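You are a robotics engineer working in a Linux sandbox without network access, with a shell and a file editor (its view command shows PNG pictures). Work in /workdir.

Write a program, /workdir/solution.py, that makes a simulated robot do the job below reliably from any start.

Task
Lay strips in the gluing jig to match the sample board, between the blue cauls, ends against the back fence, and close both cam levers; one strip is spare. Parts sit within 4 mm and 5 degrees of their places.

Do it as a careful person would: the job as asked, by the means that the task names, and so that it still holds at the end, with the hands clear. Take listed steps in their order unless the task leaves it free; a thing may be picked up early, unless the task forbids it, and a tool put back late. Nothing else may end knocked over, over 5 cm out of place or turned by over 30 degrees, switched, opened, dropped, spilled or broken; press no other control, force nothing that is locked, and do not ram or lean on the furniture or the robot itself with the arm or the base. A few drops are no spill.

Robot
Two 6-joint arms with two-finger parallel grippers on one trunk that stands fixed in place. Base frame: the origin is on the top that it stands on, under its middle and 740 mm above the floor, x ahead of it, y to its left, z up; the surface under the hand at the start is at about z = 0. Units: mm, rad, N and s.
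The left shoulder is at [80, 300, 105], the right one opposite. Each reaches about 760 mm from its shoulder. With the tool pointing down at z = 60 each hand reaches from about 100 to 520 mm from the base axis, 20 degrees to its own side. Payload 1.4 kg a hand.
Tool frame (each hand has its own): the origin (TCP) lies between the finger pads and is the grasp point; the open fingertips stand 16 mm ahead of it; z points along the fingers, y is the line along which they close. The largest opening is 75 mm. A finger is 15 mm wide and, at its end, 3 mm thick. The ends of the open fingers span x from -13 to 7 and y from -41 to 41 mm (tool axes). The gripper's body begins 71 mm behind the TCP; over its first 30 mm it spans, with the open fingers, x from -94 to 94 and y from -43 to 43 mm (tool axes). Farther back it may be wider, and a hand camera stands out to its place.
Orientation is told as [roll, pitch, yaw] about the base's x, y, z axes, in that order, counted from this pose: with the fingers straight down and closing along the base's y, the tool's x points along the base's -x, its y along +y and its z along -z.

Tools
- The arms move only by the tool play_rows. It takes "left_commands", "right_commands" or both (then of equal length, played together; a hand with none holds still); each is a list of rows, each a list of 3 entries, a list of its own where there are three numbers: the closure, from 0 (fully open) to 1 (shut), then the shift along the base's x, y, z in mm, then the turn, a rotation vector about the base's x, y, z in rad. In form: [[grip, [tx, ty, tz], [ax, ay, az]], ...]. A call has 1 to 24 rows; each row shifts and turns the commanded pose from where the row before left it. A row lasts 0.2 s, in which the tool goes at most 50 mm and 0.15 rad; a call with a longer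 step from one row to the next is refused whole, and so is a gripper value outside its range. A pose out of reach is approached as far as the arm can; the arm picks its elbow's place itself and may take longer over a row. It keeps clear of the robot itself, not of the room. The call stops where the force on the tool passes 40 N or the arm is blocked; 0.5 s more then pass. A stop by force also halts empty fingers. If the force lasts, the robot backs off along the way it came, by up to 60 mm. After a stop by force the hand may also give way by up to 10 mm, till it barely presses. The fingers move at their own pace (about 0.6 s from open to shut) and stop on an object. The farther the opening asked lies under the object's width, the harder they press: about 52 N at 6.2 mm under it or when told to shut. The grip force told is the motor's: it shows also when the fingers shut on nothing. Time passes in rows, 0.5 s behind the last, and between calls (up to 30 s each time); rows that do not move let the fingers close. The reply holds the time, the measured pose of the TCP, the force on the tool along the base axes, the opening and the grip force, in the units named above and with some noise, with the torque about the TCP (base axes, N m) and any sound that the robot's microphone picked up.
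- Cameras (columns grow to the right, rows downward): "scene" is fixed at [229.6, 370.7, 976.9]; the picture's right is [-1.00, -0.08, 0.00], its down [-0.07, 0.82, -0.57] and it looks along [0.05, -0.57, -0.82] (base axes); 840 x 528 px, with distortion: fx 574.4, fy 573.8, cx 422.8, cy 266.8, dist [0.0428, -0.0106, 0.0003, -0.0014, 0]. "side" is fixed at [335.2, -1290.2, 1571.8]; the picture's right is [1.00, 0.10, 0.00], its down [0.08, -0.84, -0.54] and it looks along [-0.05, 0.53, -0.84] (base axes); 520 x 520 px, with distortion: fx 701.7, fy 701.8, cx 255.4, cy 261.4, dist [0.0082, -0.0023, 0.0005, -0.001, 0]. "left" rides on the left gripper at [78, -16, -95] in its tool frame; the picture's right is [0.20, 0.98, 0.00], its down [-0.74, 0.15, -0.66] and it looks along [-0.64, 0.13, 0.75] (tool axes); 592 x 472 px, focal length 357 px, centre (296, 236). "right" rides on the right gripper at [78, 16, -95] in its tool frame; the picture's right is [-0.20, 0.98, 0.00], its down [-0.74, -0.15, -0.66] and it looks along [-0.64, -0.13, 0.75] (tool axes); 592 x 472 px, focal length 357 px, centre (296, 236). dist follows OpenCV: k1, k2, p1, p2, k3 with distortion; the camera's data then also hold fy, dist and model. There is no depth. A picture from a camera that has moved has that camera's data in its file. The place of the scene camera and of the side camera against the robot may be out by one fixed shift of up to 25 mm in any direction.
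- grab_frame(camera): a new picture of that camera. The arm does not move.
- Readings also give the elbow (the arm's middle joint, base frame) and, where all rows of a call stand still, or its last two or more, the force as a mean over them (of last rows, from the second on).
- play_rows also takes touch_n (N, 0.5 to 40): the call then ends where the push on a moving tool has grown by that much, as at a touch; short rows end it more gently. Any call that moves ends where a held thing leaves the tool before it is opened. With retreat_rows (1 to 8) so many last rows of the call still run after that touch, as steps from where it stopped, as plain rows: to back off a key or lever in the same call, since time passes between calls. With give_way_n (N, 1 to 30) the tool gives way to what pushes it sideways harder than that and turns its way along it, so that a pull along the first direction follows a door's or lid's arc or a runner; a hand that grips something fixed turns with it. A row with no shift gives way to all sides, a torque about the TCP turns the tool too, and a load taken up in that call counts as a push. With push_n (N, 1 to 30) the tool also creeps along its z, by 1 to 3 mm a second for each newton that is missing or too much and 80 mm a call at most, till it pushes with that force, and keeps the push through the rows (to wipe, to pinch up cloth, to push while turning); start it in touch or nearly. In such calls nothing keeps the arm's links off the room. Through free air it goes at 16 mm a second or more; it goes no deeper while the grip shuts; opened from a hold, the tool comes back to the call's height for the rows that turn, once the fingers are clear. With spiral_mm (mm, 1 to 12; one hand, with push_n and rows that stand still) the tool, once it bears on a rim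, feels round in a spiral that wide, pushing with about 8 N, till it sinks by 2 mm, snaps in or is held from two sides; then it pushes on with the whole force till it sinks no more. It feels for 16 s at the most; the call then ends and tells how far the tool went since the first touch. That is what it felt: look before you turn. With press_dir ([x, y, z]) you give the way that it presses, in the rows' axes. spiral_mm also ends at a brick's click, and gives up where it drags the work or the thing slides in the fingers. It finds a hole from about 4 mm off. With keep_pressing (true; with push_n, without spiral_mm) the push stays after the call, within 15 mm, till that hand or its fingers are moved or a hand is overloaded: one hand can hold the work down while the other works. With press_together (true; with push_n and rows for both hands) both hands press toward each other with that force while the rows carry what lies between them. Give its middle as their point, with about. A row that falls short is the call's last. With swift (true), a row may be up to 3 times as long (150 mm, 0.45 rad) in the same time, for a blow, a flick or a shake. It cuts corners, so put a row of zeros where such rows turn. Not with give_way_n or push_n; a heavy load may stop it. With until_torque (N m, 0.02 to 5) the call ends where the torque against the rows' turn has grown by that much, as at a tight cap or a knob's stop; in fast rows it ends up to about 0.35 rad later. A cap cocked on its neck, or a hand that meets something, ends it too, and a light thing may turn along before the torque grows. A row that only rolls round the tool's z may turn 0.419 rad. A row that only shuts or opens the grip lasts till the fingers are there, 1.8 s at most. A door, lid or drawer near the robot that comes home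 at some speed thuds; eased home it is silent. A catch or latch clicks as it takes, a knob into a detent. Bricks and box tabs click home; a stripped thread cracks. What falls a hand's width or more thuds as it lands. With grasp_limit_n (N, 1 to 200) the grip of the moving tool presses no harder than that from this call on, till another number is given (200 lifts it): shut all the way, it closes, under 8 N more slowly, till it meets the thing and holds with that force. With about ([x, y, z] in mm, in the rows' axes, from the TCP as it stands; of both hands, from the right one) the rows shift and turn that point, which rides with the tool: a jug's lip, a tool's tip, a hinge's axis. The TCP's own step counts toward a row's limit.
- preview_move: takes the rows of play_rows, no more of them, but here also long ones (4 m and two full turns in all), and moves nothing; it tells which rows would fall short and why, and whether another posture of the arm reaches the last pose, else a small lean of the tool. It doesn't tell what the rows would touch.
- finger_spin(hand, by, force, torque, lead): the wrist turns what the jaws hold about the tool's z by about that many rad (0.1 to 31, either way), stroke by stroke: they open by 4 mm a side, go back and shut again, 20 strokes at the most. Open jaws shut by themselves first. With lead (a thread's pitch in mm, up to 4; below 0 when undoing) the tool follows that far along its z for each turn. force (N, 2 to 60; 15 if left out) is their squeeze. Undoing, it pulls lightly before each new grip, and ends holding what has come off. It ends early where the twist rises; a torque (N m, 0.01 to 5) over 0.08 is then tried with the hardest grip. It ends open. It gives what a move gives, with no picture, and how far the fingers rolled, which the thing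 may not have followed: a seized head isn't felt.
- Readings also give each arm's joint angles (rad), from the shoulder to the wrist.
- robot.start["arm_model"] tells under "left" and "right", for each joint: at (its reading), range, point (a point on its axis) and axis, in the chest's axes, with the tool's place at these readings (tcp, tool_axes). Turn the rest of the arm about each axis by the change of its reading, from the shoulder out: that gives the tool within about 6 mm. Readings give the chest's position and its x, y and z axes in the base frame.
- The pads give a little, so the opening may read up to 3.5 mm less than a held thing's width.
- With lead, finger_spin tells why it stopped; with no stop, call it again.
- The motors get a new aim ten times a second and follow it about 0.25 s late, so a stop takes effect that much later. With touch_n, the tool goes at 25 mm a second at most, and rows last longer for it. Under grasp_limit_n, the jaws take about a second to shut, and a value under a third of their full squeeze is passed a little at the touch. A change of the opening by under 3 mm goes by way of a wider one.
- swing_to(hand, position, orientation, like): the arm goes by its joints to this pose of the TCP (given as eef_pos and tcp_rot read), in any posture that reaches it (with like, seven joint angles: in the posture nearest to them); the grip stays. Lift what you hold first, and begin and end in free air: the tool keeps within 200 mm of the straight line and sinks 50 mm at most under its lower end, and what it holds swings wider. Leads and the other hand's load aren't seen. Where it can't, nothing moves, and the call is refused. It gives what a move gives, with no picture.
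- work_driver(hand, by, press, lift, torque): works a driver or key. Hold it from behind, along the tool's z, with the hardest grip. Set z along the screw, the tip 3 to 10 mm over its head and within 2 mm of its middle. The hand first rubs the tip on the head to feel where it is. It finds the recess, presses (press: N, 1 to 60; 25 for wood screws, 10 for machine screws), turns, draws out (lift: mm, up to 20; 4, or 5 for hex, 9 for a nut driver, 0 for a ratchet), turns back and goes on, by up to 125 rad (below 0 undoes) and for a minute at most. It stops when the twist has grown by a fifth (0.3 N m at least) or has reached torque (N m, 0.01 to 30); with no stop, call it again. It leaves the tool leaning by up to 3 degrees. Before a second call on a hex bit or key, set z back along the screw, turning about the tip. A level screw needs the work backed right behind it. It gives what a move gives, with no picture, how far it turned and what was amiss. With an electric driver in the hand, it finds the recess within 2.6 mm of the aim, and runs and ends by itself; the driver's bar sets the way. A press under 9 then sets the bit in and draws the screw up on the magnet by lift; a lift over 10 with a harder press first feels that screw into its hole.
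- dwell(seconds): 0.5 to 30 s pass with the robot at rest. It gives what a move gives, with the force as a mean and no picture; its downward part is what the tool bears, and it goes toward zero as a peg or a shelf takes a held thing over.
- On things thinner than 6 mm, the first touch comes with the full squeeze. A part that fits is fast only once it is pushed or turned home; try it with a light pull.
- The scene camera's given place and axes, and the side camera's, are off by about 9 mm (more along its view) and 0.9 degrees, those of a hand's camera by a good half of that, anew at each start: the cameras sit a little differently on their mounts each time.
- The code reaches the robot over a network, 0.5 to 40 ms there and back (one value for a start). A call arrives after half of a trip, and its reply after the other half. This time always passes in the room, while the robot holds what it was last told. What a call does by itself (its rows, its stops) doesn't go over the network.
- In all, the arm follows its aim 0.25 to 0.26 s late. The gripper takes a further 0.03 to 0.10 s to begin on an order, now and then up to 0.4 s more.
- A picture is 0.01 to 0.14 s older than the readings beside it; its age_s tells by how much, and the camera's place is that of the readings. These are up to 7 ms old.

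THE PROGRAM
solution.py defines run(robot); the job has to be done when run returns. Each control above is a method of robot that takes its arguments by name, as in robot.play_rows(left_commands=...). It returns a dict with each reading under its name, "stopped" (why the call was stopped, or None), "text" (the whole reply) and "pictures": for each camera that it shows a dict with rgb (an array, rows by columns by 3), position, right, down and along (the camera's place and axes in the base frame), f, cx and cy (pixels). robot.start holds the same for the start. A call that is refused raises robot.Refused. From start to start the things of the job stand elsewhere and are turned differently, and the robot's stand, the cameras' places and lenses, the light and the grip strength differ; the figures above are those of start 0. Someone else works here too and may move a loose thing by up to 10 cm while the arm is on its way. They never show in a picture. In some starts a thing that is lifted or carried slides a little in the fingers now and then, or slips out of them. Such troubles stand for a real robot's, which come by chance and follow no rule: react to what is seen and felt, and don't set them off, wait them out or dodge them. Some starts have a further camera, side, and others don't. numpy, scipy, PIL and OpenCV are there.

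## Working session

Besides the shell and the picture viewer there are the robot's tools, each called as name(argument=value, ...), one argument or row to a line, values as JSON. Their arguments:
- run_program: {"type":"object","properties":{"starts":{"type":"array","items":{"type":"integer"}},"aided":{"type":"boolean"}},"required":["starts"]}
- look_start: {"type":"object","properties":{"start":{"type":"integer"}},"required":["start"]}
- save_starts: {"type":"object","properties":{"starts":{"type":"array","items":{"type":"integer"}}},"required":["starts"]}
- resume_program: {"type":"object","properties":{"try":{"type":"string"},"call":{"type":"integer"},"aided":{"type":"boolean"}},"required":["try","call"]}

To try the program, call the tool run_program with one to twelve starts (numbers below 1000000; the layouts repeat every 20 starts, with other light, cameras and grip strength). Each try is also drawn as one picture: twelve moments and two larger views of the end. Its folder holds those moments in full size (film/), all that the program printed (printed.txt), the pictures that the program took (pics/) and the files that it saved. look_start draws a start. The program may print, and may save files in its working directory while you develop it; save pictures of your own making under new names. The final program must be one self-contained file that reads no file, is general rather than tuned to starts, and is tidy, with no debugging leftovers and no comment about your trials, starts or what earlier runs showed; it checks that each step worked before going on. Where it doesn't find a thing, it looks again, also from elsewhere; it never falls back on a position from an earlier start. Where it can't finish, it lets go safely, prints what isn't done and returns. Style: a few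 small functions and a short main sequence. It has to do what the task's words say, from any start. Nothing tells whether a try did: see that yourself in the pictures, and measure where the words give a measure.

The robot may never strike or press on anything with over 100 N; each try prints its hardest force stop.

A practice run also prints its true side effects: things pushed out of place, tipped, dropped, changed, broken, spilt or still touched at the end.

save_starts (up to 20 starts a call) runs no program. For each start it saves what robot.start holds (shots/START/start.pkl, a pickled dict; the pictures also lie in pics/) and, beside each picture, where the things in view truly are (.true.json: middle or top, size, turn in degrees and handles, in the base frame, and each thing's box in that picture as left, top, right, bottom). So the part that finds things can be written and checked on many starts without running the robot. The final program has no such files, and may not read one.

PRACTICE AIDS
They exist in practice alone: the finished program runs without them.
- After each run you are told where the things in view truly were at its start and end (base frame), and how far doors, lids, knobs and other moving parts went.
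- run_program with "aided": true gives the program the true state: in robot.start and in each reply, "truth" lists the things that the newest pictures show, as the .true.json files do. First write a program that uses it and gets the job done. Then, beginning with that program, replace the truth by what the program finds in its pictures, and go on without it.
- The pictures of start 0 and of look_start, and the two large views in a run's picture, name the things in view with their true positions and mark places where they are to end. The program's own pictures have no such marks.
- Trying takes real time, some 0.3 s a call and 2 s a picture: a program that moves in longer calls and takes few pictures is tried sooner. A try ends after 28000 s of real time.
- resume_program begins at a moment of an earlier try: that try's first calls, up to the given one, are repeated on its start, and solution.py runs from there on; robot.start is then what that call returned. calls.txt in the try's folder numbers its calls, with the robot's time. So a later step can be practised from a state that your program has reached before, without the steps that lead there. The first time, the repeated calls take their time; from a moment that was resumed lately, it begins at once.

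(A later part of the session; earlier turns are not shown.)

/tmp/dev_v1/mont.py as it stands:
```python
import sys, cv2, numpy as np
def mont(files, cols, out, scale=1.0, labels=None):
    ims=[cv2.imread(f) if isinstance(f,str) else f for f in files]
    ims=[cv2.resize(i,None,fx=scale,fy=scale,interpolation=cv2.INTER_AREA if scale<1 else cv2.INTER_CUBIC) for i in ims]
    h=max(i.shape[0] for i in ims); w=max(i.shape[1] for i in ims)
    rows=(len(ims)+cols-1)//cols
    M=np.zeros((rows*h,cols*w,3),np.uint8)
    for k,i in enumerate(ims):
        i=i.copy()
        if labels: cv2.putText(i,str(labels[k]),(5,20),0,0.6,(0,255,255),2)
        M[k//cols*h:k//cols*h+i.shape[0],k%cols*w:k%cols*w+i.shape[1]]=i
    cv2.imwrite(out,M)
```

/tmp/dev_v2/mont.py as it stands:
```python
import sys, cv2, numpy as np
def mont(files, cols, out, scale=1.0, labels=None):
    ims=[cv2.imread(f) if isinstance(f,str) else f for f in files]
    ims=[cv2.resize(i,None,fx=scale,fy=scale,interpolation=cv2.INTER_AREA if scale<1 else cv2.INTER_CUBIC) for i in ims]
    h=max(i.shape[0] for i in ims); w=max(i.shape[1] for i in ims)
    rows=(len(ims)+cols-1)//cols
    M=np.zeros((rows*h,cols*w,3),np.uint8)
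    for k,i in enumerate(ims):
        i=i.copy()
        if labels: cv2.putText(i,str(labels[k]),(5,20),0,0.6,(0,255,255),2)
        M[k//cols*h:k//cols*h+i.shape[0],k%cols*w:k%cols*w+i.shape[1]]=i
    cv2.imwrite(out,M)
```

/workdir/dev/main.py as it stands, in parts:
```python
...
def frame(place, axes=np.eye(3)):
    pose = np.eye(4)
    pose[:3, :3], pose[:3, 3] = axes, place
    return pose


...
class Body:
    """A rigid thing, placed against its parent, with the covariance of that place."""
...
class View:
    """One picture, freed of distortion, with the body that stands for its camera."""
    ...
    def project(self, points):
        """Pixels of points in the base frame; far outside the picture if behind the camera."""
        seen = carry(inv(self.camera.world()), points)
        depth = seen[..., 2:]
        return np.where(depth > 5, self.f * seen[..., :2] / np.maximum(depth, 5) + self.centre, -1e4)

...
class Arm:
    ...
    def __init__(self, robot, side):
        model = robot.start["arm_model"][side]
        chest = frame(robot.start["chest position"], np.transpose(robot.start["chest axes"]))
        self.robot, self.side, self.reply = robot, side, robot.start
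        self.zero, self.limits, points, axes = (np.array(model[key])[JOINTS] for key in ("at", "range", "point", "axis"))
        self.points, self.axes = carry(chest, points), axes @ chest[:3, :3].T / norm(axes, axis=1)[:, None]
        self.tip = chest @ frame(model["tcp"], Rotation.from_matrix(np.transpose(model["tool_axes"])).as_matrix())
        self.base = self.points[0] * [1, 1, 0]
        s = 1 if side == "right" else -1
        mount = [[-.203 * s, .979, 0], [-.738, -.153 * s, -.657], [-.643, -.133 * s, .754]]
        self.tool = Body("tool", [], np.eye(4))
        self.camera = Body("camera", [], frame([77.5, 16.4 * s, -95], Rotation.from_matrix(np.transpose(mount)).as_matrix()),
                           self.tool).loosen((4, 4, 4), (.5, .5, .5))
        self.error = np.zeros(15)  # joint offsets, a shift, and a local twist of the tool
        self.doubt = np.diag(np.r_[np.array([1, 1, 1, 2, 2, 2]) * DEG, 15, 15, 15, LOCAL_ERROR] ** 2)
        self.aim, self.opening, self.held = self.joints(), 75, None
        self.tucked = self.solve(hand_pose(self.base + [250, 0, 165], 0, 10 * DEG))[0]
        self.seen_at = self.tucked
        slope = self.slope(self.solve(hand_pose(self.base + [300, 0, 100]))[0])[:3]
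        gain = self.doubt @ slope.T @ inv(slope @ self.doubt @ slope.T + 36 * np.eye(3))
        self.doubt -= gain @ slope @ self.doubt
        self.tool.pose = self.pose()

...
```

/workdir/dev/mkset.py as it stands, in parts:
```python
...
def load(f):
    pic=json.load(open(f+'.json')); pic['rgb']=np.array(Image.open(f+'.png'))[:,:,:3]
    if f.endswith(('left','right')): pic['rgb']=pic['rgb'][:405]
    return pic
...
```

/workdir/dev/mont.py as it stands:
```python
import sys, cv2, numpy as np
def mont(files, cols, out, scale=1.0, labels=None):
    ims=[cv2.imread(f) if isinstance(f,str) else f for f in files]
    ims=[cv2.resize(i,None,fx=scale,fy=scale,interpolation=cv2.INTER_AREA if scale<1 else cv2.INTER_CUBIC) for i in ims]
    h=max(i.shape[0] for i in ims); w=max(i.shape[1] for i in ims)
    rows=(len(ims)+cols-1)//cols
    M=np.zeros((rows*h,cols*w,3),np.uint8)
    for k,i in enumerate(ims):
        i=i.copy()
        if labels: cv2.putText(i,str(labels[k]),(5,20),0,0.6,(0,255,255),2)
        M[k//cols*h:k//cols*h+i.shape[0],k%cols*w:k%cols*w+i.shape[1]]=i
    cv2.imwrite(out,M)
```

```bash
cd /workdir/dev; cat harness.py sweep.py fartest.py drops.py build.py steps.py calls.py
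```

```text
"""dev harness: logs steps, overlays, est-vs-truth (truth is never used for control)"""
from rec import *
import sys, traceback, functools
ORDER=['caul','wide walnut','maple','padauk','maple','cherry','maple','padauk','maple','wide walnut','caul']
class H: pass
def log(*a):
    H.f.write(f"[{H.robot.n} {H.clock():.0f}s] "+' '.join(str(x) for x in a)+'\n'); H.f.flush()
def kind(n): return [k for k in KINDS if k in n][0]
def note_truth(tr):
    if not tr: return
    for t in tr:
        if 'pivot' in t: H.lev[t['name']]=t
    H.tr=tr
def X(b):
    "true base frame -> my frame"
    piv=H.lev['near cam lever']['pivot']; return b.jig.pose@inv(flat(*piv[:2]))
def compare(b):
    tr=H.robot.last.get('truth') if H.robot.last else None
    if not tr or not b.jig: return ''
    note_truth(tr)
    if 'near cam lever' not in H.lev: return ''
    T=[t for t in tr if 'size' in t and 'sample' not in t['name']]; out=[]; miss=[]; x=X(b); used=set()
    for t in T:
        c=carry(x,t['centre']); tp=x@flat(*t['centre'][:2],(t['yaw']+90)*DEG,t['centre'][2])
        if not b.parts: break
        p=min(b.parts,key=lambda p:norm(p.world()[:3,3]-c)); l=inv(tp)@p.world(); e=np.r_[l[:3,3],(heading(l)/DEG+90)%180-90]
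        if norm(e[:3])>40: miss.append(f"{kind(t['name'])[:6]}{np.round(t['centre']).astype(int).tolist()}".replace(' ','')); continue
        bad=abs(e[0])>4 or abs(e[1])>3 or abs(e[2])>3 or abs(e[3])>2 or p.name!=kind(t['name']) or t.get('tilt',0)>3
        bad=bad and (p.seated or norm(e[:3])>8 or p.name!=kind(t['name']) or t.get('tilt',0)>3)
        if bad or p.parent is not None or p is H.cur: out.append(f"{'*' if p is H.cur else ''}{kind(t['name'])}{'' if p.name==kind(t['name']) else '!='+p.name}{np.round(e,1).tolist()}"+(f" tilt{t['tilt']}/{np.arccos(min(1,abs(p.world()[2,1 if p.on_side else 2])))/DEG:.0f}" if t.get('tilt',0)>1 or p.askew or p.on_side else ''))
    lv=[round(t['now']) for t in H.lev.values()]; new=[m for m in miss if m not in H.miss]; H.miss+=new
    return '; '.join(out).replace(', ',',')+(' lev '+str(lv) if any(lv) else '')+(' MISS '+' '.join(new) if new else '')
def wrap(mod,name,desc):
    f=getattr(mod,name)
    def g(*a,**k):
        log('>',name,desc(*a,**k)); return f(*a,**k)
    setattr(mod,name,g)
def where(b,p): return f"{p.name} {np.round(p.world()[:3,3]).astype(int).tolist()} {heading(p.world())/DEG:.0f}"
def cur(p): H.cur=p; return p
def install():
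    if getattr(M,'_inst',0): return
    M._inst=1
    init=Bench.__init__
    def __init__(s,r): init(s,r); H.bench=s
    Bench.__init__=__init__
    for nm in ('look','survey'):
        def mk(nm,f):
            def g(s,a,*r,**k):
                p=a.pose() if nm=='look' else None; n0=list(s.parts); t=time.process_time(); v=f(s,a,*r,**k); t=time.process_time()-t; H.k+=1; H.view=v
                if v is None: log(nm,'None'); return v
                if nm=='look': pic=H.robot.last['pictures'][a.side]; v.snap=(cv2.imencode('.png',pic['rgb'][:405])[1],{k:pic[k] for k in('f','cx','cy')},v.camera.pose,v.fingers.pose,float(a.read('width')))
                cv2.imwrite(f'o{H.k:03}.jpg',draw(v,s.bodies()+([v.fingers] if nm=='look' else [])),[1,88])
                d=np.round(between(p,a.pose())*[1,1,1,57,57,57],1).tolist() if nm=='look' else a
                sup=np.round(v.outline.support(*v.outline.bodies[:-1]),2).tolist() if nm=='look' else ''
                log(f"{nm} o{H.k:03} {t:.1f}s",d,sup,*[f"-({where(s,q)})" for q in n0 if q not in s.parts],*[f"+({where(s,q)})" for q in s.parts if q not in n0],'|',compare(s)); return v
            return g
        setattr(Bench,nm,mk(nm,getattr(Bench,nm)))
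    wrap(M,'pick',lambda b,a,p,*r:a.side+' '+where(b,cur(p)))
    wrap(M,'drag',lambda b,a,p,sh:a.side+' '+where(b,cur(p))+str(np.round(sh)))
    for nm in ('push_sideways',):
        if hasattr(M,nm): wrap(M,nm,lambda b,a,p,s,*r:cur(p).name+' '+str(np.round(offset(p,s),1)))
    for nm in ('lay','swing_step','recover','set_aside','hand_over','hunt','work_free'):
        if hasattr(M,nm): wrap(M,nm,lambda *r,**k:'')
    rl=M.relocate
    def relocate(v,b,p,*a,**k):
        o=p.pose; r=rl(v,b,p,*a,**k)
        if r: log('RELOC',p.name,np.round(between(o,p.pose)*[1,1,1,57,57,57]))
        return r
    M.relocate=relocate
    fs=M.find_stray
    def find_stray(vs,b,name,g):
        t=time.process_time(); p,seen=fs(vs,b,name,g); t=time.process_time()-t; H.cur=p
        H.bench.parts.append(p); c=compare(H.bench); H.bench.parts.remove(p)
        log('STRAY %.1fs'%t,where(b,p),'side' if p.on_side else '',np.round(p.pose[2,:3],2).tolist(),'seen',seen,'|',c)
        cv2.imwrite(f'o{H.k:03}s.jpg',draw(vs[-1],b+[p,vs[-1].fingers]),[1,88])
        pickle.dump(([v.snap for v in vs],[(x.name,x.world(),getattr(x,'on_side',0)) for x in b],name,g,H.robot.last.get('truth'),X(H.bench) if H.lev else None),open(f's{H.k:03}.pkl','wb'))
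        return p,seen
    M.find_stray=find_stray
    pg=M.approach
    def approach(b,a,p,g):
        H.cur=p; r=pg(b,a,p,g); l=inv(p.pose)@r; v=H.view
        log('GRASP back %.0f lean %.0f roll %.0f open %.0f j3 %.0f'%(-l[0,3],np.arcsin(l[0,2])/DEG,np.arcsin(l[1,2])/DEG,a.opening-p.width,a.solve(r)[0][2]/DEG),p.name,round(v.outline.support(p)[1],2)); return r
    M.approach=approach
    def pr(*a): log('PRINT',*a); H.prints.append(' '.join(map(str,a)))
    M.print=pr
def verdict(robot):
    T=[]
    for c in H.bench.fixed_cameras:
        tr=robot.grab_frame(camera=c).get('truth'); note_truth(tr)
        for t in tr or []:
            if 'size' in t and all(norm(np.subtract(t['centre'],u['centre']))>1 for u in T): T.append(t)
    if not T: return
    piv=H.lev['near cam lever']['pivot']; y=piv[1]+276; out=[]; ok=True
    for n in ORDER:
        w=KINDS[n][1]; c=np.array([piv[0]+52,y-w/2,12+KINDS[n][2]/2]); y-=w
        t=min([t for t in T if n in t['name']] or T,key=lambda t:norm(c-t['centre'])); e=t['centre']-c; a=t['yaw']%180-90
        out.append(f"{e[0]:.0f},{e[1]:.0f}"+(f",z{e[2]:.0f}" if abs(e[2])>1 else '')+(f",a{a:.0f}" if a else '')); ok&=norm(e)<4 and abs(a)<5
    lv=[round(t['now']) for t in H.lev.values()]
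    print('VERDICT','OK' if ok and min(lv)>90 else 'FAIL',*out,lv)
def run(robot,main=None):
    install(); H.robot=robot=Rec(robot); H.f=open('log.txt','w'); H.k=0; H.lev={}; H.cur=None; H.prints=[]; H.miss=[]
    H.clock=lambda:next((r['clock'] for _,_,r in robot.log[::-1] if 'clock' in r),0)
    note_truth(robot.start.get('truth')); t=time.time()
    try: (main or M.run)(robot)
    except Exception: s=traceback.format_exc(); log(s); print(s[-500:])
    print(' / '.join(H.prints)[-400:]); print(f'{robot.n} calls {H.clock():.0f}s real {time.time()-t:.0f}s')
    pickle.dump(robot.log,open('log.pkl','wb')); verdict(robot)
"""dev: the whole search for a kind, with the fixed cameras' finds thrown away"""
import harness
from harness import *
def main(robot):
    b=Bench(robot); set_up(b); slots=make_slots(b.jig,study_sample(b)); n=0
    g=look_around(b,slots[2])
    while True:
        try:
            next(g); n+=1
            if n<6: b.parts=[p for p in b.parts if p.name!='maple']
            if n==18: log('FORGET'); b.parts=[]
        except StopIteration: break
    log('END',[where(b,p) for p in b.parts]); withdraw(b)
import fartest
def run(robot): harness.run(robot,main if os.getcwd().endswith(('t3','t8')) else fartest.main)
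"""dev: far grasps and drags"""
import harness
from harness import *
def main(robot):
    b=Bench(robot); set_up(b); slots=make_slots(b.jig,study_sample(b)); a=b.arms[0]
    def step(f,*args):
        try: f(*args)
        except (Setback,Unfinished) as e:
            log('SETBACK',e); recover(b)
    def tidy():
        while b.lost: step(M.hunt,b,b.lost.pop())
    def far(): 
        P=[p for p in b.parts if p.width<25 and 'walnut' not in p.name and norm(p.pose[:3,3]-a.base)<610]
        return max(P,key=lambda p:norm(p.pose[:3,3]-a.base))
    for k in range(3):
        p=far(); spot=p.pose; step(M.pick,b,a,p,None)
        if a.held:
            log('HELD',p.name,np.round(p.pose[:3,3]))
            if k<2: step(M.set_aside,b,a)
            else:
                # put it back a little farther out
                a.move(shifted(a.pose(),z=-30)); a.move(shifted(a.pose(),z=-28)); step(M.let_go,a,0); b.lose(p)
        tidy()
    for k in range(2):
        step(M.work_free,b,far()); tidy()
    withdraw(b)
def run(robot): harness.run(robot,main)
"""dev: stages drops (opens the fingers at a random moment of a carry) to practise the recovery"""
import harness
from harness import *
rng=np.random.default_rng(int(time.time()*1000)%100000+os.getpid())
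S=dict(left=None,count=0,next=True)
def run(robot):
    play=Arm.play
    def staged(s,aims,**k):
        if s.held is not None and S['left'] is not None and s.opening==0 and len(aims)>0:
            poses=[s.chain(a)[0][:3,3] for a in [s.aim,*aims]]
            if S['left']>=len(aims): S['left']-=len(aims)
            else:
                n=S['left']; S['left']=None
                if n: play(s,aims[:n])
                log('DROP',s.held.name,np.round(s.held.world()[:3,3]).tolist())
                s.opening=s.held.width+12; play(s,aims[n:n+2]); s.sync(); s.opening=0
                raise Setback('staged drop')
        play(s,aims,**k)
    Arm.play=staged
    pk=M.pick
    def pick(b,a,p,g):
        pk(b,a,p,g); S['count']+=1
        if S['count']%3==0 and S['count']<20: S['left']=int(rng.integers(3,26))
    M.pick=pick
    lg=M.let_go
    def let_go(*a): S['left']=None; lg(*a)
    M.let_go=let_go
    harness.run(robot)
import sys,os
D='/workdir/dev/'
src=''.join(open(D+f).read() for f in ('see.py','models.py','arm.py','bench.py','skills.py') if os.path.exists(D+f))
open(D+'main.py','w').write(src)
if len(sys.argv)>1 and sys.argv[1]=='final': open('/workdir/solution.py','w').write(src)
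else: open('/workdir/solution.py','w').write("import os,sys\nos.environ['OMP_NUM_THREADS']=os.environ['OPENBLAS_NUM_THREADS']='1'\nsys.path.insert(0,'/workdir/dev')\nfrom %s import run\n"%(sys.argv[1] if len(sys.argv)>1 else 'harness'))
print(src.count('\n'),'lines')
import sys,re
a,b=(int(sys.argv[2]),int(sys.argv[3])) if len(sys.argv)>3 else (0,9999)
full=len(sys.argv)>4
for l in open(f'/workdir/runs/{sys.argv[1]}/log.txt'):
    m=re.match(r'\[(\d+) \d+s\] (.*)',l)
    if not m or not a<=int(m[1])<=b: continue
    t=m[2].replace('narrow walnut','nw').replace('wide walnut','ww').replace(', ',',').replace('the commanded pose is now the measured one','')
    if t.startswith(('look','survey')):
        if full: print(m[1],re.sub(r' \d+\.\ds \[.*?\]','',t,count=1)[:200])
        elif '+(' in t or '-(' in t: print(m[1],t[:9],*re.findall(r'[+-]\(.*?\)',t))
    elif full or not t.startswith(('GRASP','> lay','> recover','> push')): print(m[1],t[:230])
import pickle,sys,numpy as np
np.set_printoptions(precision=1,suppress=True,linewidth=200)
L=pickle.load(open(f'/workdir/runs/{sys.argv[1]}/log.pkl','rb')); a,b=int(sys.argv[2]),int(sys.argv[3]); side='right'
for i in range(a,min(b,len(L))+1):
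    n,kw,r=L[i-1]
    if n=='grab_frame': print(i,n,kw['camera']); continue
    side='left' if 'left_commands' in kw or kw.get('hand')=='left' else 'right'; rows=kw.get(side+'_commands',[])
    print(i,n[:5],f"{r['clock']:.1f}",len(rows),np.sum([x[1] for x in rows],0) if rows else '',np.array(r[side+'_eef_pos']),'q',np.degrees(r[side+'_joint angles'])[[0,1,3,4,5,6]].round().astype(int),'F',np.array(r[side+'_force']).round().astype(int),r[side+'_width'],(r['stopped'] or '')[:60],*[l[:200] for l in r['text'].split('\n') if 'reach' in l or 'sound' in l])
```

```bash
cd /workdir/dev; for s in 3 8; do echo == $s; ls ../runs/023_start$s | head -8; tail -5 ../runs/023_start$s/log.txt; cat ../runs/023_start$s/printed.txt | tail; done; python3 steps.py 023_start8 | tail -40
```

```text
== 3
calls.txt
film
film.png
log.pkl
log.txt
o001.jpg
o002.jpg
o003.jpg
[93 258s] look o037 1.8s [0.6, -0.6, -1.5, 0.4, 0.2, -0.4] [395.0, 0.76] | padauk[28.3,2.3,0.0,0.1]
[95 263s] look o038 2.2s [-0.1, 0.2, 0.4, -0.2, -0.1, 0.1] [0.0, 0.0] | padauk[28.3,2.3,0.0,0.1]
[97 268s] look o039 3.0s [-0.1, 0.1, 0.2, -0.1, -0.0, 0.1] [0.0, 0.0] | padauk[28.3,2.3,0.0,0.1]
[99 273s] look o040 1.6s [-0.0, 0.1, 0.1, -0.0, -0.0, 0.0] [0.0, 0.0] | padauk[28.3,2.3,0.0,0.1]
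[99 273s] END ['caul [442, -502, 20] 90', 'padauk [385, -575, 11] 93', 'narrow walnut [346, -593, 11] 93', 'maple [637, -410, 11] 103', 'cherry [205, 125, 11] 77', 'wide walnut [386, 168, 11] 89', 'padauk [453, 136, 11] 100', 'caul [279, 122, 20] 94', 'maple [333, 119, 11] 95', 'maple [591, 126, 11] 99']

101 calls 279s real 482s
VERDICT FAIL -52,176,z-12,a-88 56,245,z-12,a87 2,220,z-12,a-86 127,221,z-12,a-82 2,252,z-12,a-86 -125,285,z-12,a75 2,302,z-12,a-86 127,303,z-12,a-82 -214,-249,z-12,a82 -62,-279,z-12,a85 93,-243,z-12,a89 [0, 0]
== 8
calls.txt
film
film.png
log.pkl
log.txt
o001.jpg
o002.jpg
o004.jpg
    ~~~~~~~~~^^^^^^^^^^^^^^^^^^^^^^^^^^^^^^^^^^^^^^^^^^^^^^^^^^^^^^^^^
  File "/workdir/dev/main.py", line 867, in play
    raise Setback(f"the {self.side} arm: {trouble}")
main.Setback: the left arm: stopped in row 5 (left hand): the arm was blocked (forearm on something outside); the commanded pose is now the measured one

  File "/workdir/dev/main.py", line 888, in follow
    self.play(aims + aims[-1:] * (3 if path[-1, 2] < 45 * DEG else 1))
    ~~~~~~~~~^^^^^^^^^^^^^^^^^^^^^^^^^^^^^^^^^^^^^^^^^^^^^^^^^^^^^^^^^
  File "/workdir/dev/main.py", line 867, in play
    raise Setback(f"the {self.side} arm: {trouble}")
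main.Setback: the left arm: stopped in row 5 (left hand): the arm was blocked (forearm on something outside); the commanded pose is now the measured one


119 calls 361s real 630s
VERDICT FAIL -54,225,z-12,a83 55,189,z-12,a86 8,217,z-12,a89 108,244,z-12,a-88 8,249,z-12,a89 -130,298,z-12,a-85 8,299,z-12,a89 64,-290,z-12,a-88 -200,-232,z-12,a80 -65,-317,z-12,a87 110,-256,z-12,a-89 [0, 0]
12 survey o0 +(padauk [304,-587,11] 92) +(padauk [348,25,11] 92) +(nw [234,-626,11] 91) +(maple [445,-593,11] 103) +(ww [174,-652,11] 86) +(ww [295,11,11] 86) +(caul [350,-617,20] 91) +(maple [248,16,11] 90) +(maple [38,-544,11] 79) +(maple [467,6,11] 87) +(caul [186,71,20] 82) +(cherry [110,40,11] 94)
18 survey o0 +(maple [444,-593,11] 103) +(maple [248,16,11] 90) +(maple [38,-544,11] 79) +(maple [467,6,11] 87)
19 survey o0 +(maple [467,11,11] 87) +(maple [451,-620,11] 101)
21 survey o0 +(maple [445,-593,11] 103) +(maple [248,17,11] 89) +(maple [38,-544,11] 79) +(maple [467,6,11] 87)
22 survey o0 +(maple [467,11,11] 87)
24 look o010 +(maple [443,-594,11] 102)
27 look o011 +(maple [248,20,11] 89)
31 look o012 +(maple [38,-547,11] 80)
34 look o013 +(maple [469,17,11] 87)
63 > hunt 
80 FORGET
86 look o031 +(ww [295,12,11] 86) +(cherry [110,42,11] 94)
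93 look o034 +(maple [445,-593,11] 103) +(caul [350,-588,20] 91)
97 look o036 +(maple [466,9,11] 87)
99 look o037 +(padauk [348,29,11] 92)
119 Traceback (most recent call last):
```

```bash
cd /workdir/dev; python3 calls.py 023_start8 100 119; python3 steps.py 023_start3 | tail -30
```

```text
100 play_ 307.9 8 [-169.8  105.4   -7. ] [133.5  89.4 121.1] q [80 38 54 85 91  0] F [-1 -7 -2] 75.1 
101 grab_frame right
102 play_ 316.1 24 [  90.8 -500.    60.6] [ 226.9 -411.2  179.9] q [-33 -10 101  83  91   2] F [ 2 -1  3] 75.1 
103 play_ 319.8 14 [  50.6 -182.4  -45.8] [273.2 231.3 136.4] q [ -2  -7 112  81  78  80] F [0 2 3] 75.1 
104 grab_frame left
105 play_ 323.8 6 [ 10.8 113.5   6.3] [282.5 340.1 136.5] q [-30  -8 112  80  78  82] F [0 1 1] 75.1 
106 grab_frame left
107 play_ 328.2 6 [-46.7 102.8   2.2] [235.6 438.6 137.4] q [-59  -9 113  80  78  84] F [ 1 -3 -3] 75.1 
108 grab_frame left
109 play_ 334.6 6 [-93.1  62.9  -1.2] [143.5 502.1 139.4] q [-89 -11 114  80  78  84] F [ 0 -3  0] 75.1 
110 grab_frame left
111 play_ 344.6 24 [ 233.2 -130.8   -2.5] [373.  370.7 140. ] q [-18  20  78  82  86  25] F [-4 -2 -2] 75.1 
112 play_ 346.9 9 [  54.7 -134.7  -18.4] [425.5 238.2 122.9] q [ 9 32 64 83 89  1] F [-6  2 -2] 75.1 
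113 grab_frame left
114 play_ 351.4 8 [-19.3 191.2   3.3] [413.4 429.2 121.7] q [-20  32  64  81  90   2] F [3 1 2] 75.1 
115 grab_frame left
116 play_ 356.8 8 [-109.6  150.9   -0.8] [306.8 578.8 122.9] q [-49  30  66  81  90   3] F [2 0 0] 75.1 
117 grab_frame left
118 play_ 360.3 8 [-174.6   78.5   -0.3] [295.9 574.  126.8] q [-50  29  67  82  89   2] F [ 2 -2  1] 75.1 stopped in row 5 (left hand): the arm was blocked (forearm o
119 swing 361.0 0  [298.3 572.  127. ] q [-50  29  67  82  89   2] F [ 1 -1  0] 75.1 
12 survey o0 +(padauk [386,-573,11] 93) +(ww [387,166,11] 89) +(padauk [459,106,11] 100) +(ww [286,-517,11] 86) +(nw [344,-527,11] 92) +(caul [280,120,20] 94) +(caul [442,-502,20] 90) +(maple [334,119,11] 95) +(maple [641,-413,11] 103) +(maple [593,123,11] 99) +(maple [132,-468,11] 83)
13 survey o0 +(cherry [207,123,11] 78)
18 survey o0 +(maple [334,119,11] 95) +(maple [641,-413,11] 103) +(maple [593,123,11] 99) +(maple [132,-468,11] 83)
19 survey o0 +(maple [334,117,11] 95) +(maple [642,-414,11] 103) +(maple [594,124,11] 99) +(maple [133,-467,11] 83)
21 survey o0 +(maple [334,119,11] 95) +(maple [641,-413,11] 103) +(maple [593,123,11] 99) +(maple [132,-469,11] 83)
22 survey o0 +(maple [334,117,11] 95) +(maple [642,-413,11] 103) +(maple [594,124,11] 99) +(maple [133,-467,11] 83)
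25 look o010 +(maple [594,130,11] 97)
28 look o011 +(maple [640,-414,11] 103)
43 look o015 +(maple [133,-470,11] 83)
48 > hunt 
50 STRAY 1.9s maple [334,82,31] 94  [-0.2,-0.02,0.98] seen 0 | 
52 STRAY 4.8s maple [333,120,11] 95  [0.0,0.0,1.0] seen 1 | *maple[0.3,1.9,0.0,-0.1]
55 STRAY 5.3s maple [333,121,11] 95  [0.0,0.0,1.0] seen 2 | *maple[0.7,2.2,0.0,-0.5]
66 FORGET
73 look o028 +(caul [440,-502,20] 90) +(padauk [385,-574,11] 93) +(nw [346,-593,11] 93)
75 look o029 +(maple [640,-412,11] 103)
79 look o031 +(cherry [206,122,11] 77) +(ww [385,168,11] 89) +(padauk [452,138,11] 100) +(caul [279,123,20] 94) +(maple [332,120,11] 96) +(maple [596,124,11] 105)
99 END ['caul [442,-502,20] 90','padauk [385,-575,11] 93','nw [346,-593,11] 93','maple [637,-410,11] 103','cherry [205,125,11] 77','ww [386,168,11] 89','padauk [453,136,11] 100','caul [279,122,20] 94','maple [333,119,11] 95','maple [
```

View /workdir/runs/023_start8/film.png

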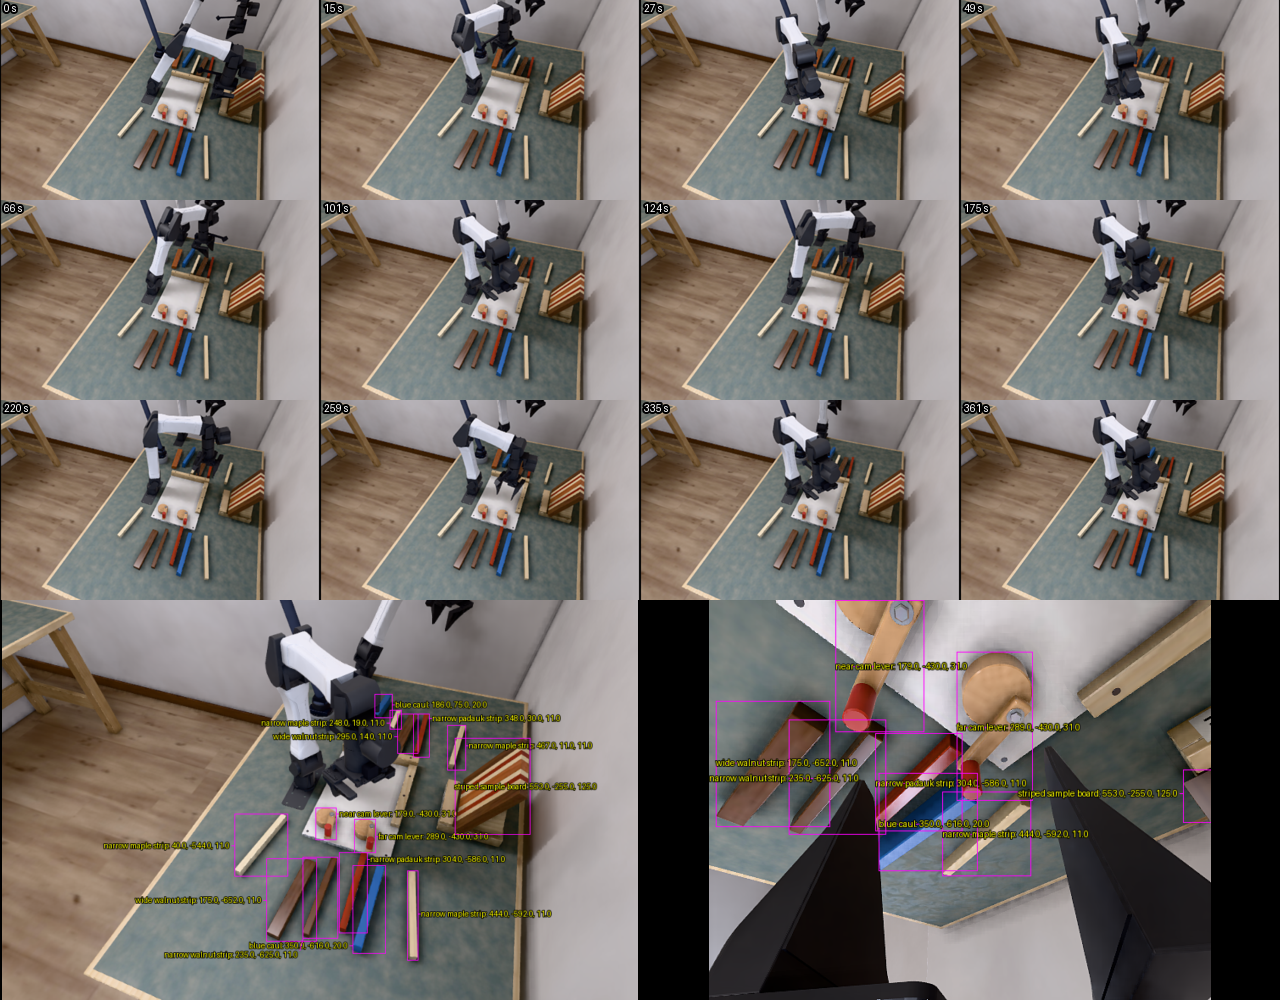

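```bash
cd /workdir/dev; ls ../runs/023_start8/pics | tail -12; ls ../runs/023_start8/pics | head; ls ../runs/023_start8/film; python3 - <<'E'
from mont import mont
import glob
P=sorted(glob.glob('/workdir/runs/023_start8/pics/*.png'))
s=[p for p in P if 'side' in p][-1:]+[p for p in P if 'scene' in p][-1:]+[p for p in P if 'left' in p][-4:]
print(s)
mont(s,3,'/workdir/view/a.png',0.8)
E
```

```text
139_left.json
139_left.png
142_left.json
142_left.png
144_left.json
144_left.png
147_left.json
147_left.png
150_scene.json
150_scene.png
151_side.json
151_side.png
000_left.json
000_left.png
000_right.json
000_right.png
000_scene.json
000_scene.png
000_side.json
000_side.png
003_scene.json
003_scene.png
00_0s.png
01_15s.png
02_27s.png
03_49s.png
04_66s.png
05_101s.png
06_124s.png
07_175s.png
08_220s.png
09_259s.png
10_335s.png
11_361s.png
['/workdir/runs/023_start8/pics/151_side.png', '/workdir/runs/023_start8/pics/150_scene.png', '/workdir/runs/023_start8/pics/139_left.png', '/workdir/runs/023_start8/pics/142_left.png', '/workdir/runs/023_start8/pics/144_left.png', '/workdir/runs/023_start8/pics/147_left.png']
```

View /workdir/view/a.png

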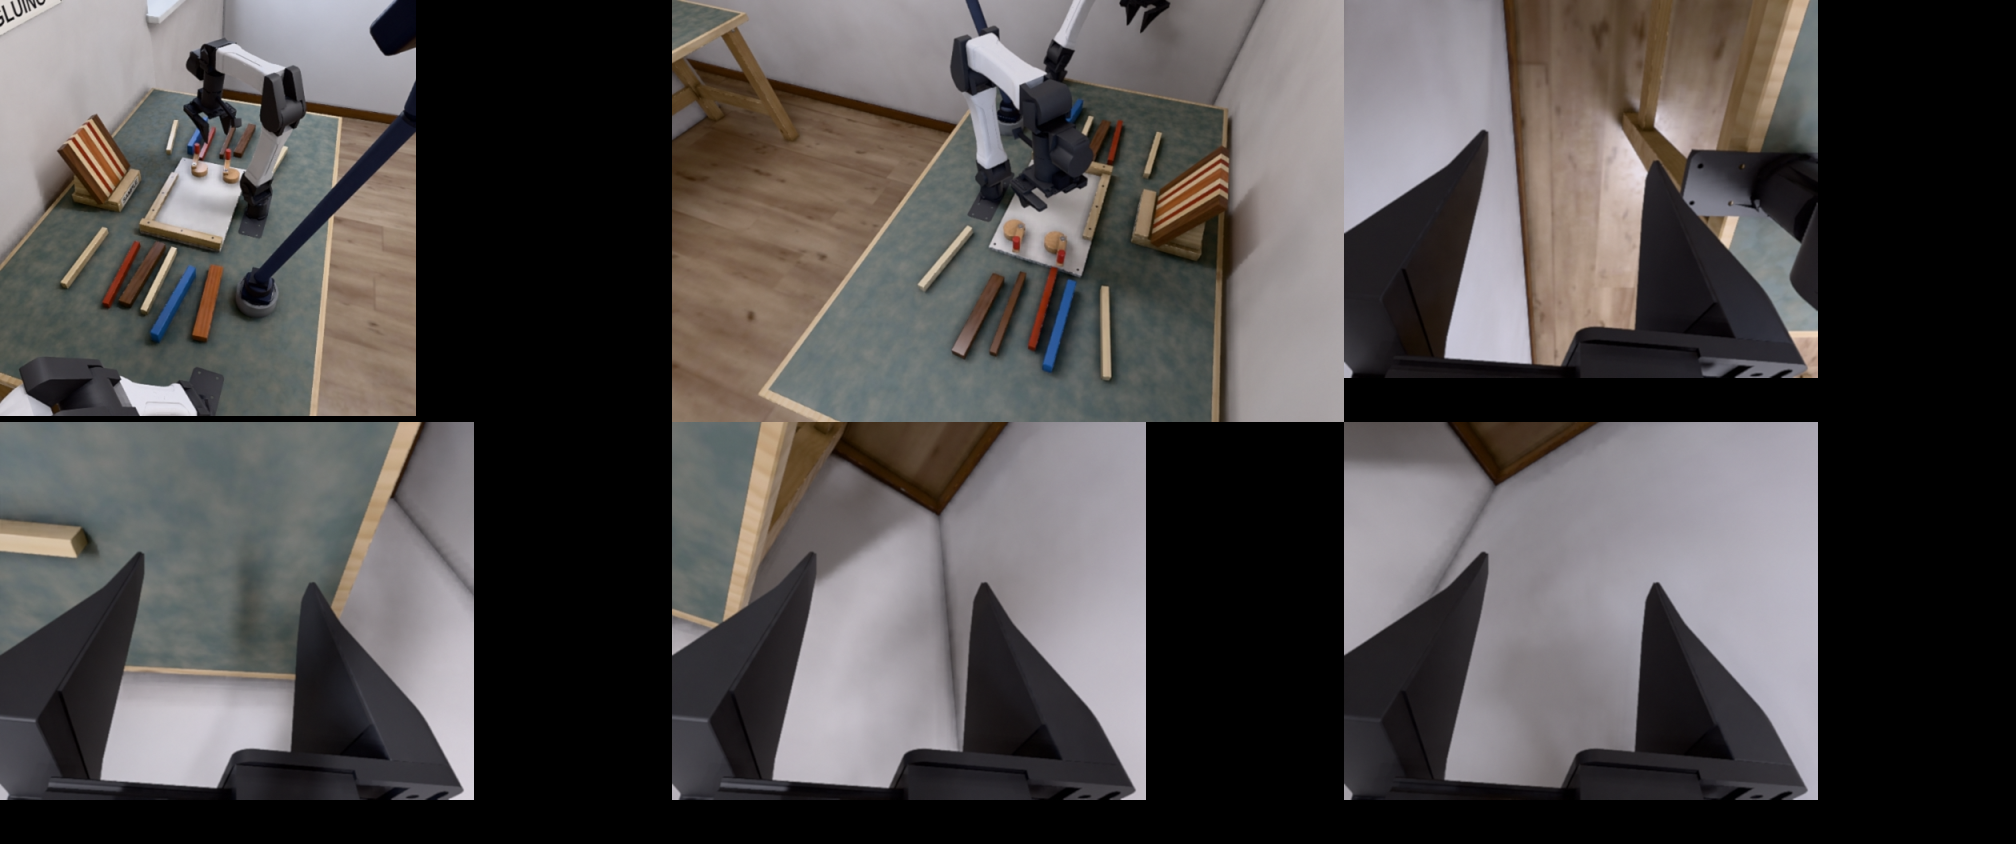

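```bash
cd /workdir/dev; cat > t20.py <<'E'
import pickle,json,glob,sys
from main import *
ims=[];rel=[]
for s in range(20):
    st=pickle.load(open(f'/workdir/shots/{s}/start.pkl','rb'))
    T={}
    for f in glob.glob(f'/workdir/shots/{s}/pics/*.true.json'):
        d=json.load(open(f)); d=d if isinstance(d,list) else d.get('things',d)
        for t in d: T[(t['name'],tuple(t.get('centre',t.get('pivot',[0]))))]=t
    piv=[t['pivot'] for t in T.values() if t['name']=='near cam lever']
    if not piv: piv=[np.subtract(t['pivot'],[110,0,0]) for t in T.values() if t['name']=='far cam lever']
    if not piv: print(s,'no pivot'); continue
    piv=piv[0]
    rel+=[np.subtract(t['centre'][:2],piv[:2]) for t in T.values() if 'size' in t and 'sample' not in t['name']]
    pic=st['pictures']['scene']
    v=View(pic,Body('c',[],frame(pic['position'],np.transpose([pic[k] for k in('right','down','along')]))))
    G=np.mgrid[800:-500:-6,1150:-900:-6].transpose(1,2,0).astype(float)
    px=v.project(np.dstack([G+piv[:2],np.zeros(G.shape[:2])])).astype(np.float32)
    im=cv2.remap(v.rgb,px,None,cv2.INTER_LINEAR).astype(np.uint8).copy()
    def P(x,y): return (int((1150-y)/6),int((800-x)/6))
    cv2.rectangle(im,P(470,750),P(-250,-500),(255,255,0),1)
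    for y in(300,-300): cv2.circle(im,P(80-piv[0],y-piv[1]),4,(255,0,0),-1)
    cv2.putText(im,str(s),(5,20),0,.7,(255,0,255),2)
    ims.append(im)
while len(ims)%5: ims.append(ims[0]*0)
cv2.imwrite('/workdir/view/a.png',np.vstack([np.hstack(ims[i:i+5]) for i in range(0,len(ims),5)])[...,::-1])
rel=np.array(rel); print(rel.min(0),rel.max(0))
E
python3 t20.py
```

```text
[-182. -336.] [346. 537.]
```

View /workdir/view/a.png

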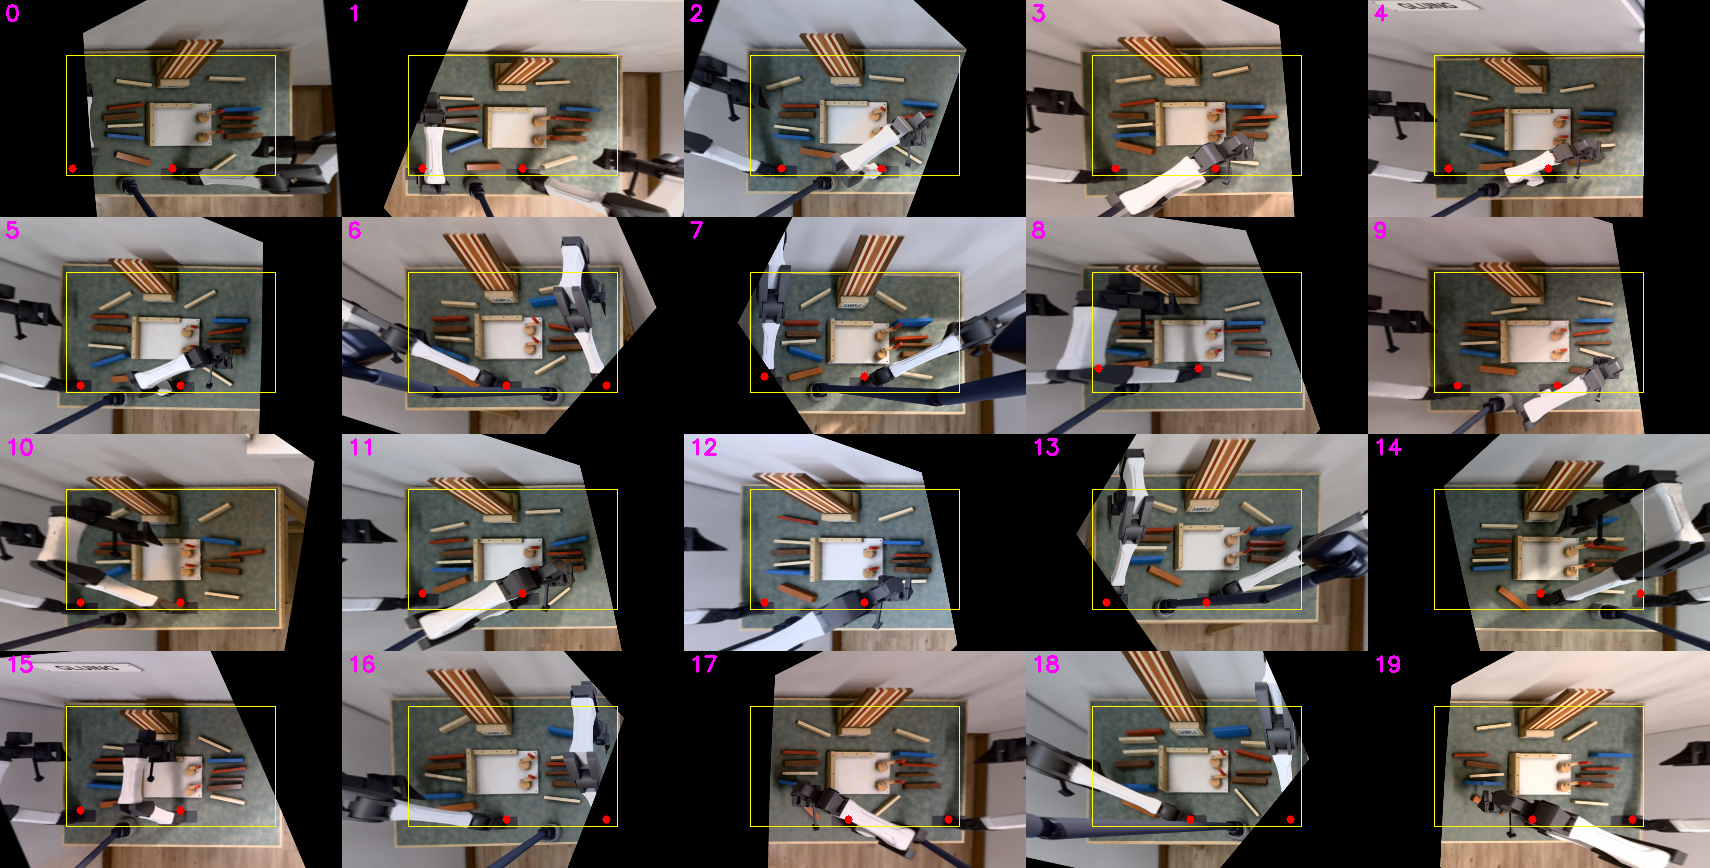

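```bash
cd /workdir/dev; for s in 16 19 0 17; do echo == $s; python3 steps.py 023_start$s 14 999 | grep -v survey | cut -c1-170; grep GRASP ../runs/023_start$s/log.txt; done
```

```text
== 16
16 > pick left maple [618,512,11] 116
27 HELD maple [ 0.  0. 12.]
27 > set_aside 
42 > pick left maple [428,-106,11] 93
51 HELD maple [-15.   1.  19.]
51 > set_aside 
63 > pick left padauk [388,-79,11] 89
76 HELD padauk [1. 1. 7.]
80 > hunt 
82 STRAY 3.6s padauk [386,-74,11] 90  [0.0,0.0,1.0] seen 1 | *padauk[-1.2,-0.7,0.0,0.1]
84 STRAY 7.7s padauk [385,-73,11] 90  [0.0,0.0,1.0] seen 2 | *padauk[-0.7,-0.1,0.0,0.1]
84 > work_free 
84 > drag left padauk [385,-73,11] 90[35. 35.  0.]
99 > hunt 
101 STRAY 3.7s padauk [386,-73,11] 90  [0.0,0.0,1.0] seen 1 | *padauk[-0.6,-0.8,0.0,0.3]
103 STRAY 8.2s padauk [385,-73,11] 90  [0.0,0.0,1.0] seen 2 | *padauk[-0.7,0.3,-0.0,0.2]
103 > work_free 
103 > drag left padauk [385,-73,11] 90[35. 35.  0.]
118 > hunt 
120 STRAY 3.6s padauk [385,-73,11] 90  [0.0,0.0,1.0] seen 1 | *padauk[-0.7,-0.8,-0.0,0.3]
122 STRAY 11.7s padauk [384,-73,11] 90  [0.0,0.0,1.0] seen 2 | *padauk[-0.6,0.2,0.0,0.2]
[20 45s] GRASP back 0 lean 0 roll -30 open 28 j3 59 maple 0.87
[46 103s] GRASP back 20 lean 26 roll 0 open 15 j3 47 maple 0.86
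[67 153s] GRASP back 0 lean 18 roll -0 open 28 j3 49 padauk 0.81
== 19
16 > pick left maple [599,16,11] 121
28 HELD maple [-68.   1.  39.]
28 > set_aside 
39 > pick left caul [452,-150,20] 88
52 HELD caul [-51.  -1.  39.]
52 > set_aside 
65 > pick left padauk [457,673,11] 91
78 HELD padauk [-31.   0.  23.]
82 > hunt 
84 STRAY 3.4s padauk [454,665,11] 90  [0.0,0.0,1.0] seen 1 | *padauk[1.8,2.4,0.0,-0.1]
86 STRAY 7.1s padauk [453,667,11] 91  [0.0,0.0,1.0] seen 2 | *padauk[3.8,4.2,0.0,0.4]
86 > work_free 
86 > drag left maple [618,543,11] 97[-50.  -6.   0.]
105 > hunt 
107 STRAY 3.5s maple [565,526,11] 100  [0.0,0.0,1.0] seen 1 | *maple[2.9,2.3,-0.0,-0.5]
110 STRAY 7.8s maple [567,524,11] 100  [0.0,0.0,1.0] seen 1 | *maple[1.2,0.3,-0.0,-0.3]
112 STRAY 10.7s maple [567,524,11] 100  [0.0,0.0,1.0] seen 2 | *maple[1.4,0.5,0.0,-0.2]
112 > work_free 
112 > drag left maple [567,524,11] 100[-49.  -9.   0.]
124 > hunt 
126 STRAY 4.9s maple [565,525,11] 100  [0.0,0.0,1.0] seen 1 | *maple[1.4,2.0,0.0,-0.4]
129 STRAY 10.9s maple [567,524,11] 100  [0.0,0.0,1.0] seen 2 | *maple[0.1,0.2,0.0,-0.1]
[20 47s] GRASP back 80 lean 26 roll -0 open 28 j3 40 maple 0.82
[43 97s] GRASP back 60 lean 26 roll 9 open 28 j3 44 caul 0.84
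[70 155s] GRASP back 40 lean 26 roll -0 open 28 j3 52 padauk 0.72
== 0
16 > pick right maple [604,-566,11] 87
34 HELD maple [59. -1. 19.]
34 > set_aside 
46 > pick right maple [584,-40,11] 82
63 HELD maple [ 5. -1.  9.]
63 > set_aside 
76 > pick right padauk [449,6,11] 97
87 HELD padauk [-16.  -1.  12.]
91 > hunt 
93 STRAY 4.1s padauk [443,-1,11] 97  [0.0,0.0,1.0] seen 1 | *padauk[1.8,1.6,0.0,-0.1]
95 STRAY 8.5s padauk [444,-3,11] 97  [0.0,0.0,1.0] seen 2 | *padauk[-0.4,1.1,0.0,0.2]
95 > work_free 
95 > drag right caul [426,-628,20] 91[-1. 50.  0.]
115 > hunt 
117 STRAY 3.6s caul [407,-615,31] 81  [-0.11,0.03,0.99] seen 1 | ww[-8.3,1.2,0.0,-0.2]; *caul[-0.9,21.3,11.2,-9.6] tilt0/7
119 STRAY 7.9s caul [428,-615,20] 91  [0.0,0.0,1.0] seen 2 | *caul[-1.9,0.2,-0.0,0.3]
119 > work_free 
119 > drag right padauk [444,-3,11] 97[-6. 50.  0.]
135 > hunt 
137 STRAY 3.4s padauk [443,0,11] 97  [0.0,0.0,1.0] seen 1 | *padauk[2.7,1.8,0.0,0.2]
139 STRAY 11.1s padauk [444,-3,11] 97  [0.0,0.0,1.0] seen 2 | *padauk[-0.5,1.1,0.0,0.3]
[21 49s] GRASP back -60 lean -10 roll -20 open 20 j3 45 maple 0.89
[50 104s] GRASP back 0 lean 26 roll -18 open 20 j3 49 maple 0.78
[81 161s] GRASP back 20 lean 18 roll 0 open 28 j3 52 padauk 0.81
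== 17
16 > pick left maple [596,519,11] 67
30 HELD maple [3. 0. 7.]
30 > set_aside 
42 > pick left caul [448,-55,20] 86
55 HELD caul [-51.  -0.  35.]
55 > set_aside 
73 > pick left padauk [390,-97,11] 89
90 HELD padauk [2. 1. 6.]
94 > hunt 
96 STRAY 3.9s padauk [387,-91,11] 88  [0.0,0.0,1.0] seen 1 | *padauk[-2.0,-0.7,0.0,0.3]; maple[9.3,-5.9,0.0,0.9]
98 STRAY 8.1s padauk [386,-89,11] 88  [0.0,0.0,1.0] seen 2 | *padauk[-0.3,-0.5,0.0,0.5]; maple[10.0,-5.0,0.0,1.0]
98 > work_free 
98 > drag left caul [481,2,20] -105[13. 48.  0.]
113 > hunt 
115 STRAY 3.6s caul [484,8,20] 75  [0.0,0.0,1.0] seen 1 | maple[10.0,-5.0,0.0,1.0]; *caul[-0.2,-1.8,0.0,0.3]
118 STRAY 8.0s caul [483,9,20] 75  [0.0,0.0,1.0] seen 2 | maple[10.0,-5.0,0.0,1.0]; *caul[0.5,-0.3,0.0,0.1]
118 > work_free 
118 > drag left caul [483,9,20] 75[13. 48.  0.]
132 > hunt 
135 STRAY 3.6s caul [486,13,20] 75  [0.0,0.0,1.0] seen 1 | maple[10.0,-5.0,0.0,1.0]; *caul[-0.7,-1.8,-0.0,0.1]
138 STRAY 11.3s caul [485,14,20] 75  [-0.01,0.02,1.0] seen 2 | maple[10.0,-5.0,0.0,1.0]; *caul[-0.1,-0.3,-0.2,0.1] tilt0/1
[20 45s] GRASP back 0 lean 26 roll -9 open 20 j3 45 maple 0.84
[46 98s] GRASP back 60 lean 18 roll 0 open 28 j3 56 caul 0.85
[78 160s] GRASP back 0 lean 18 roll -0 open 28 j3 49 padauk 0.77
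```

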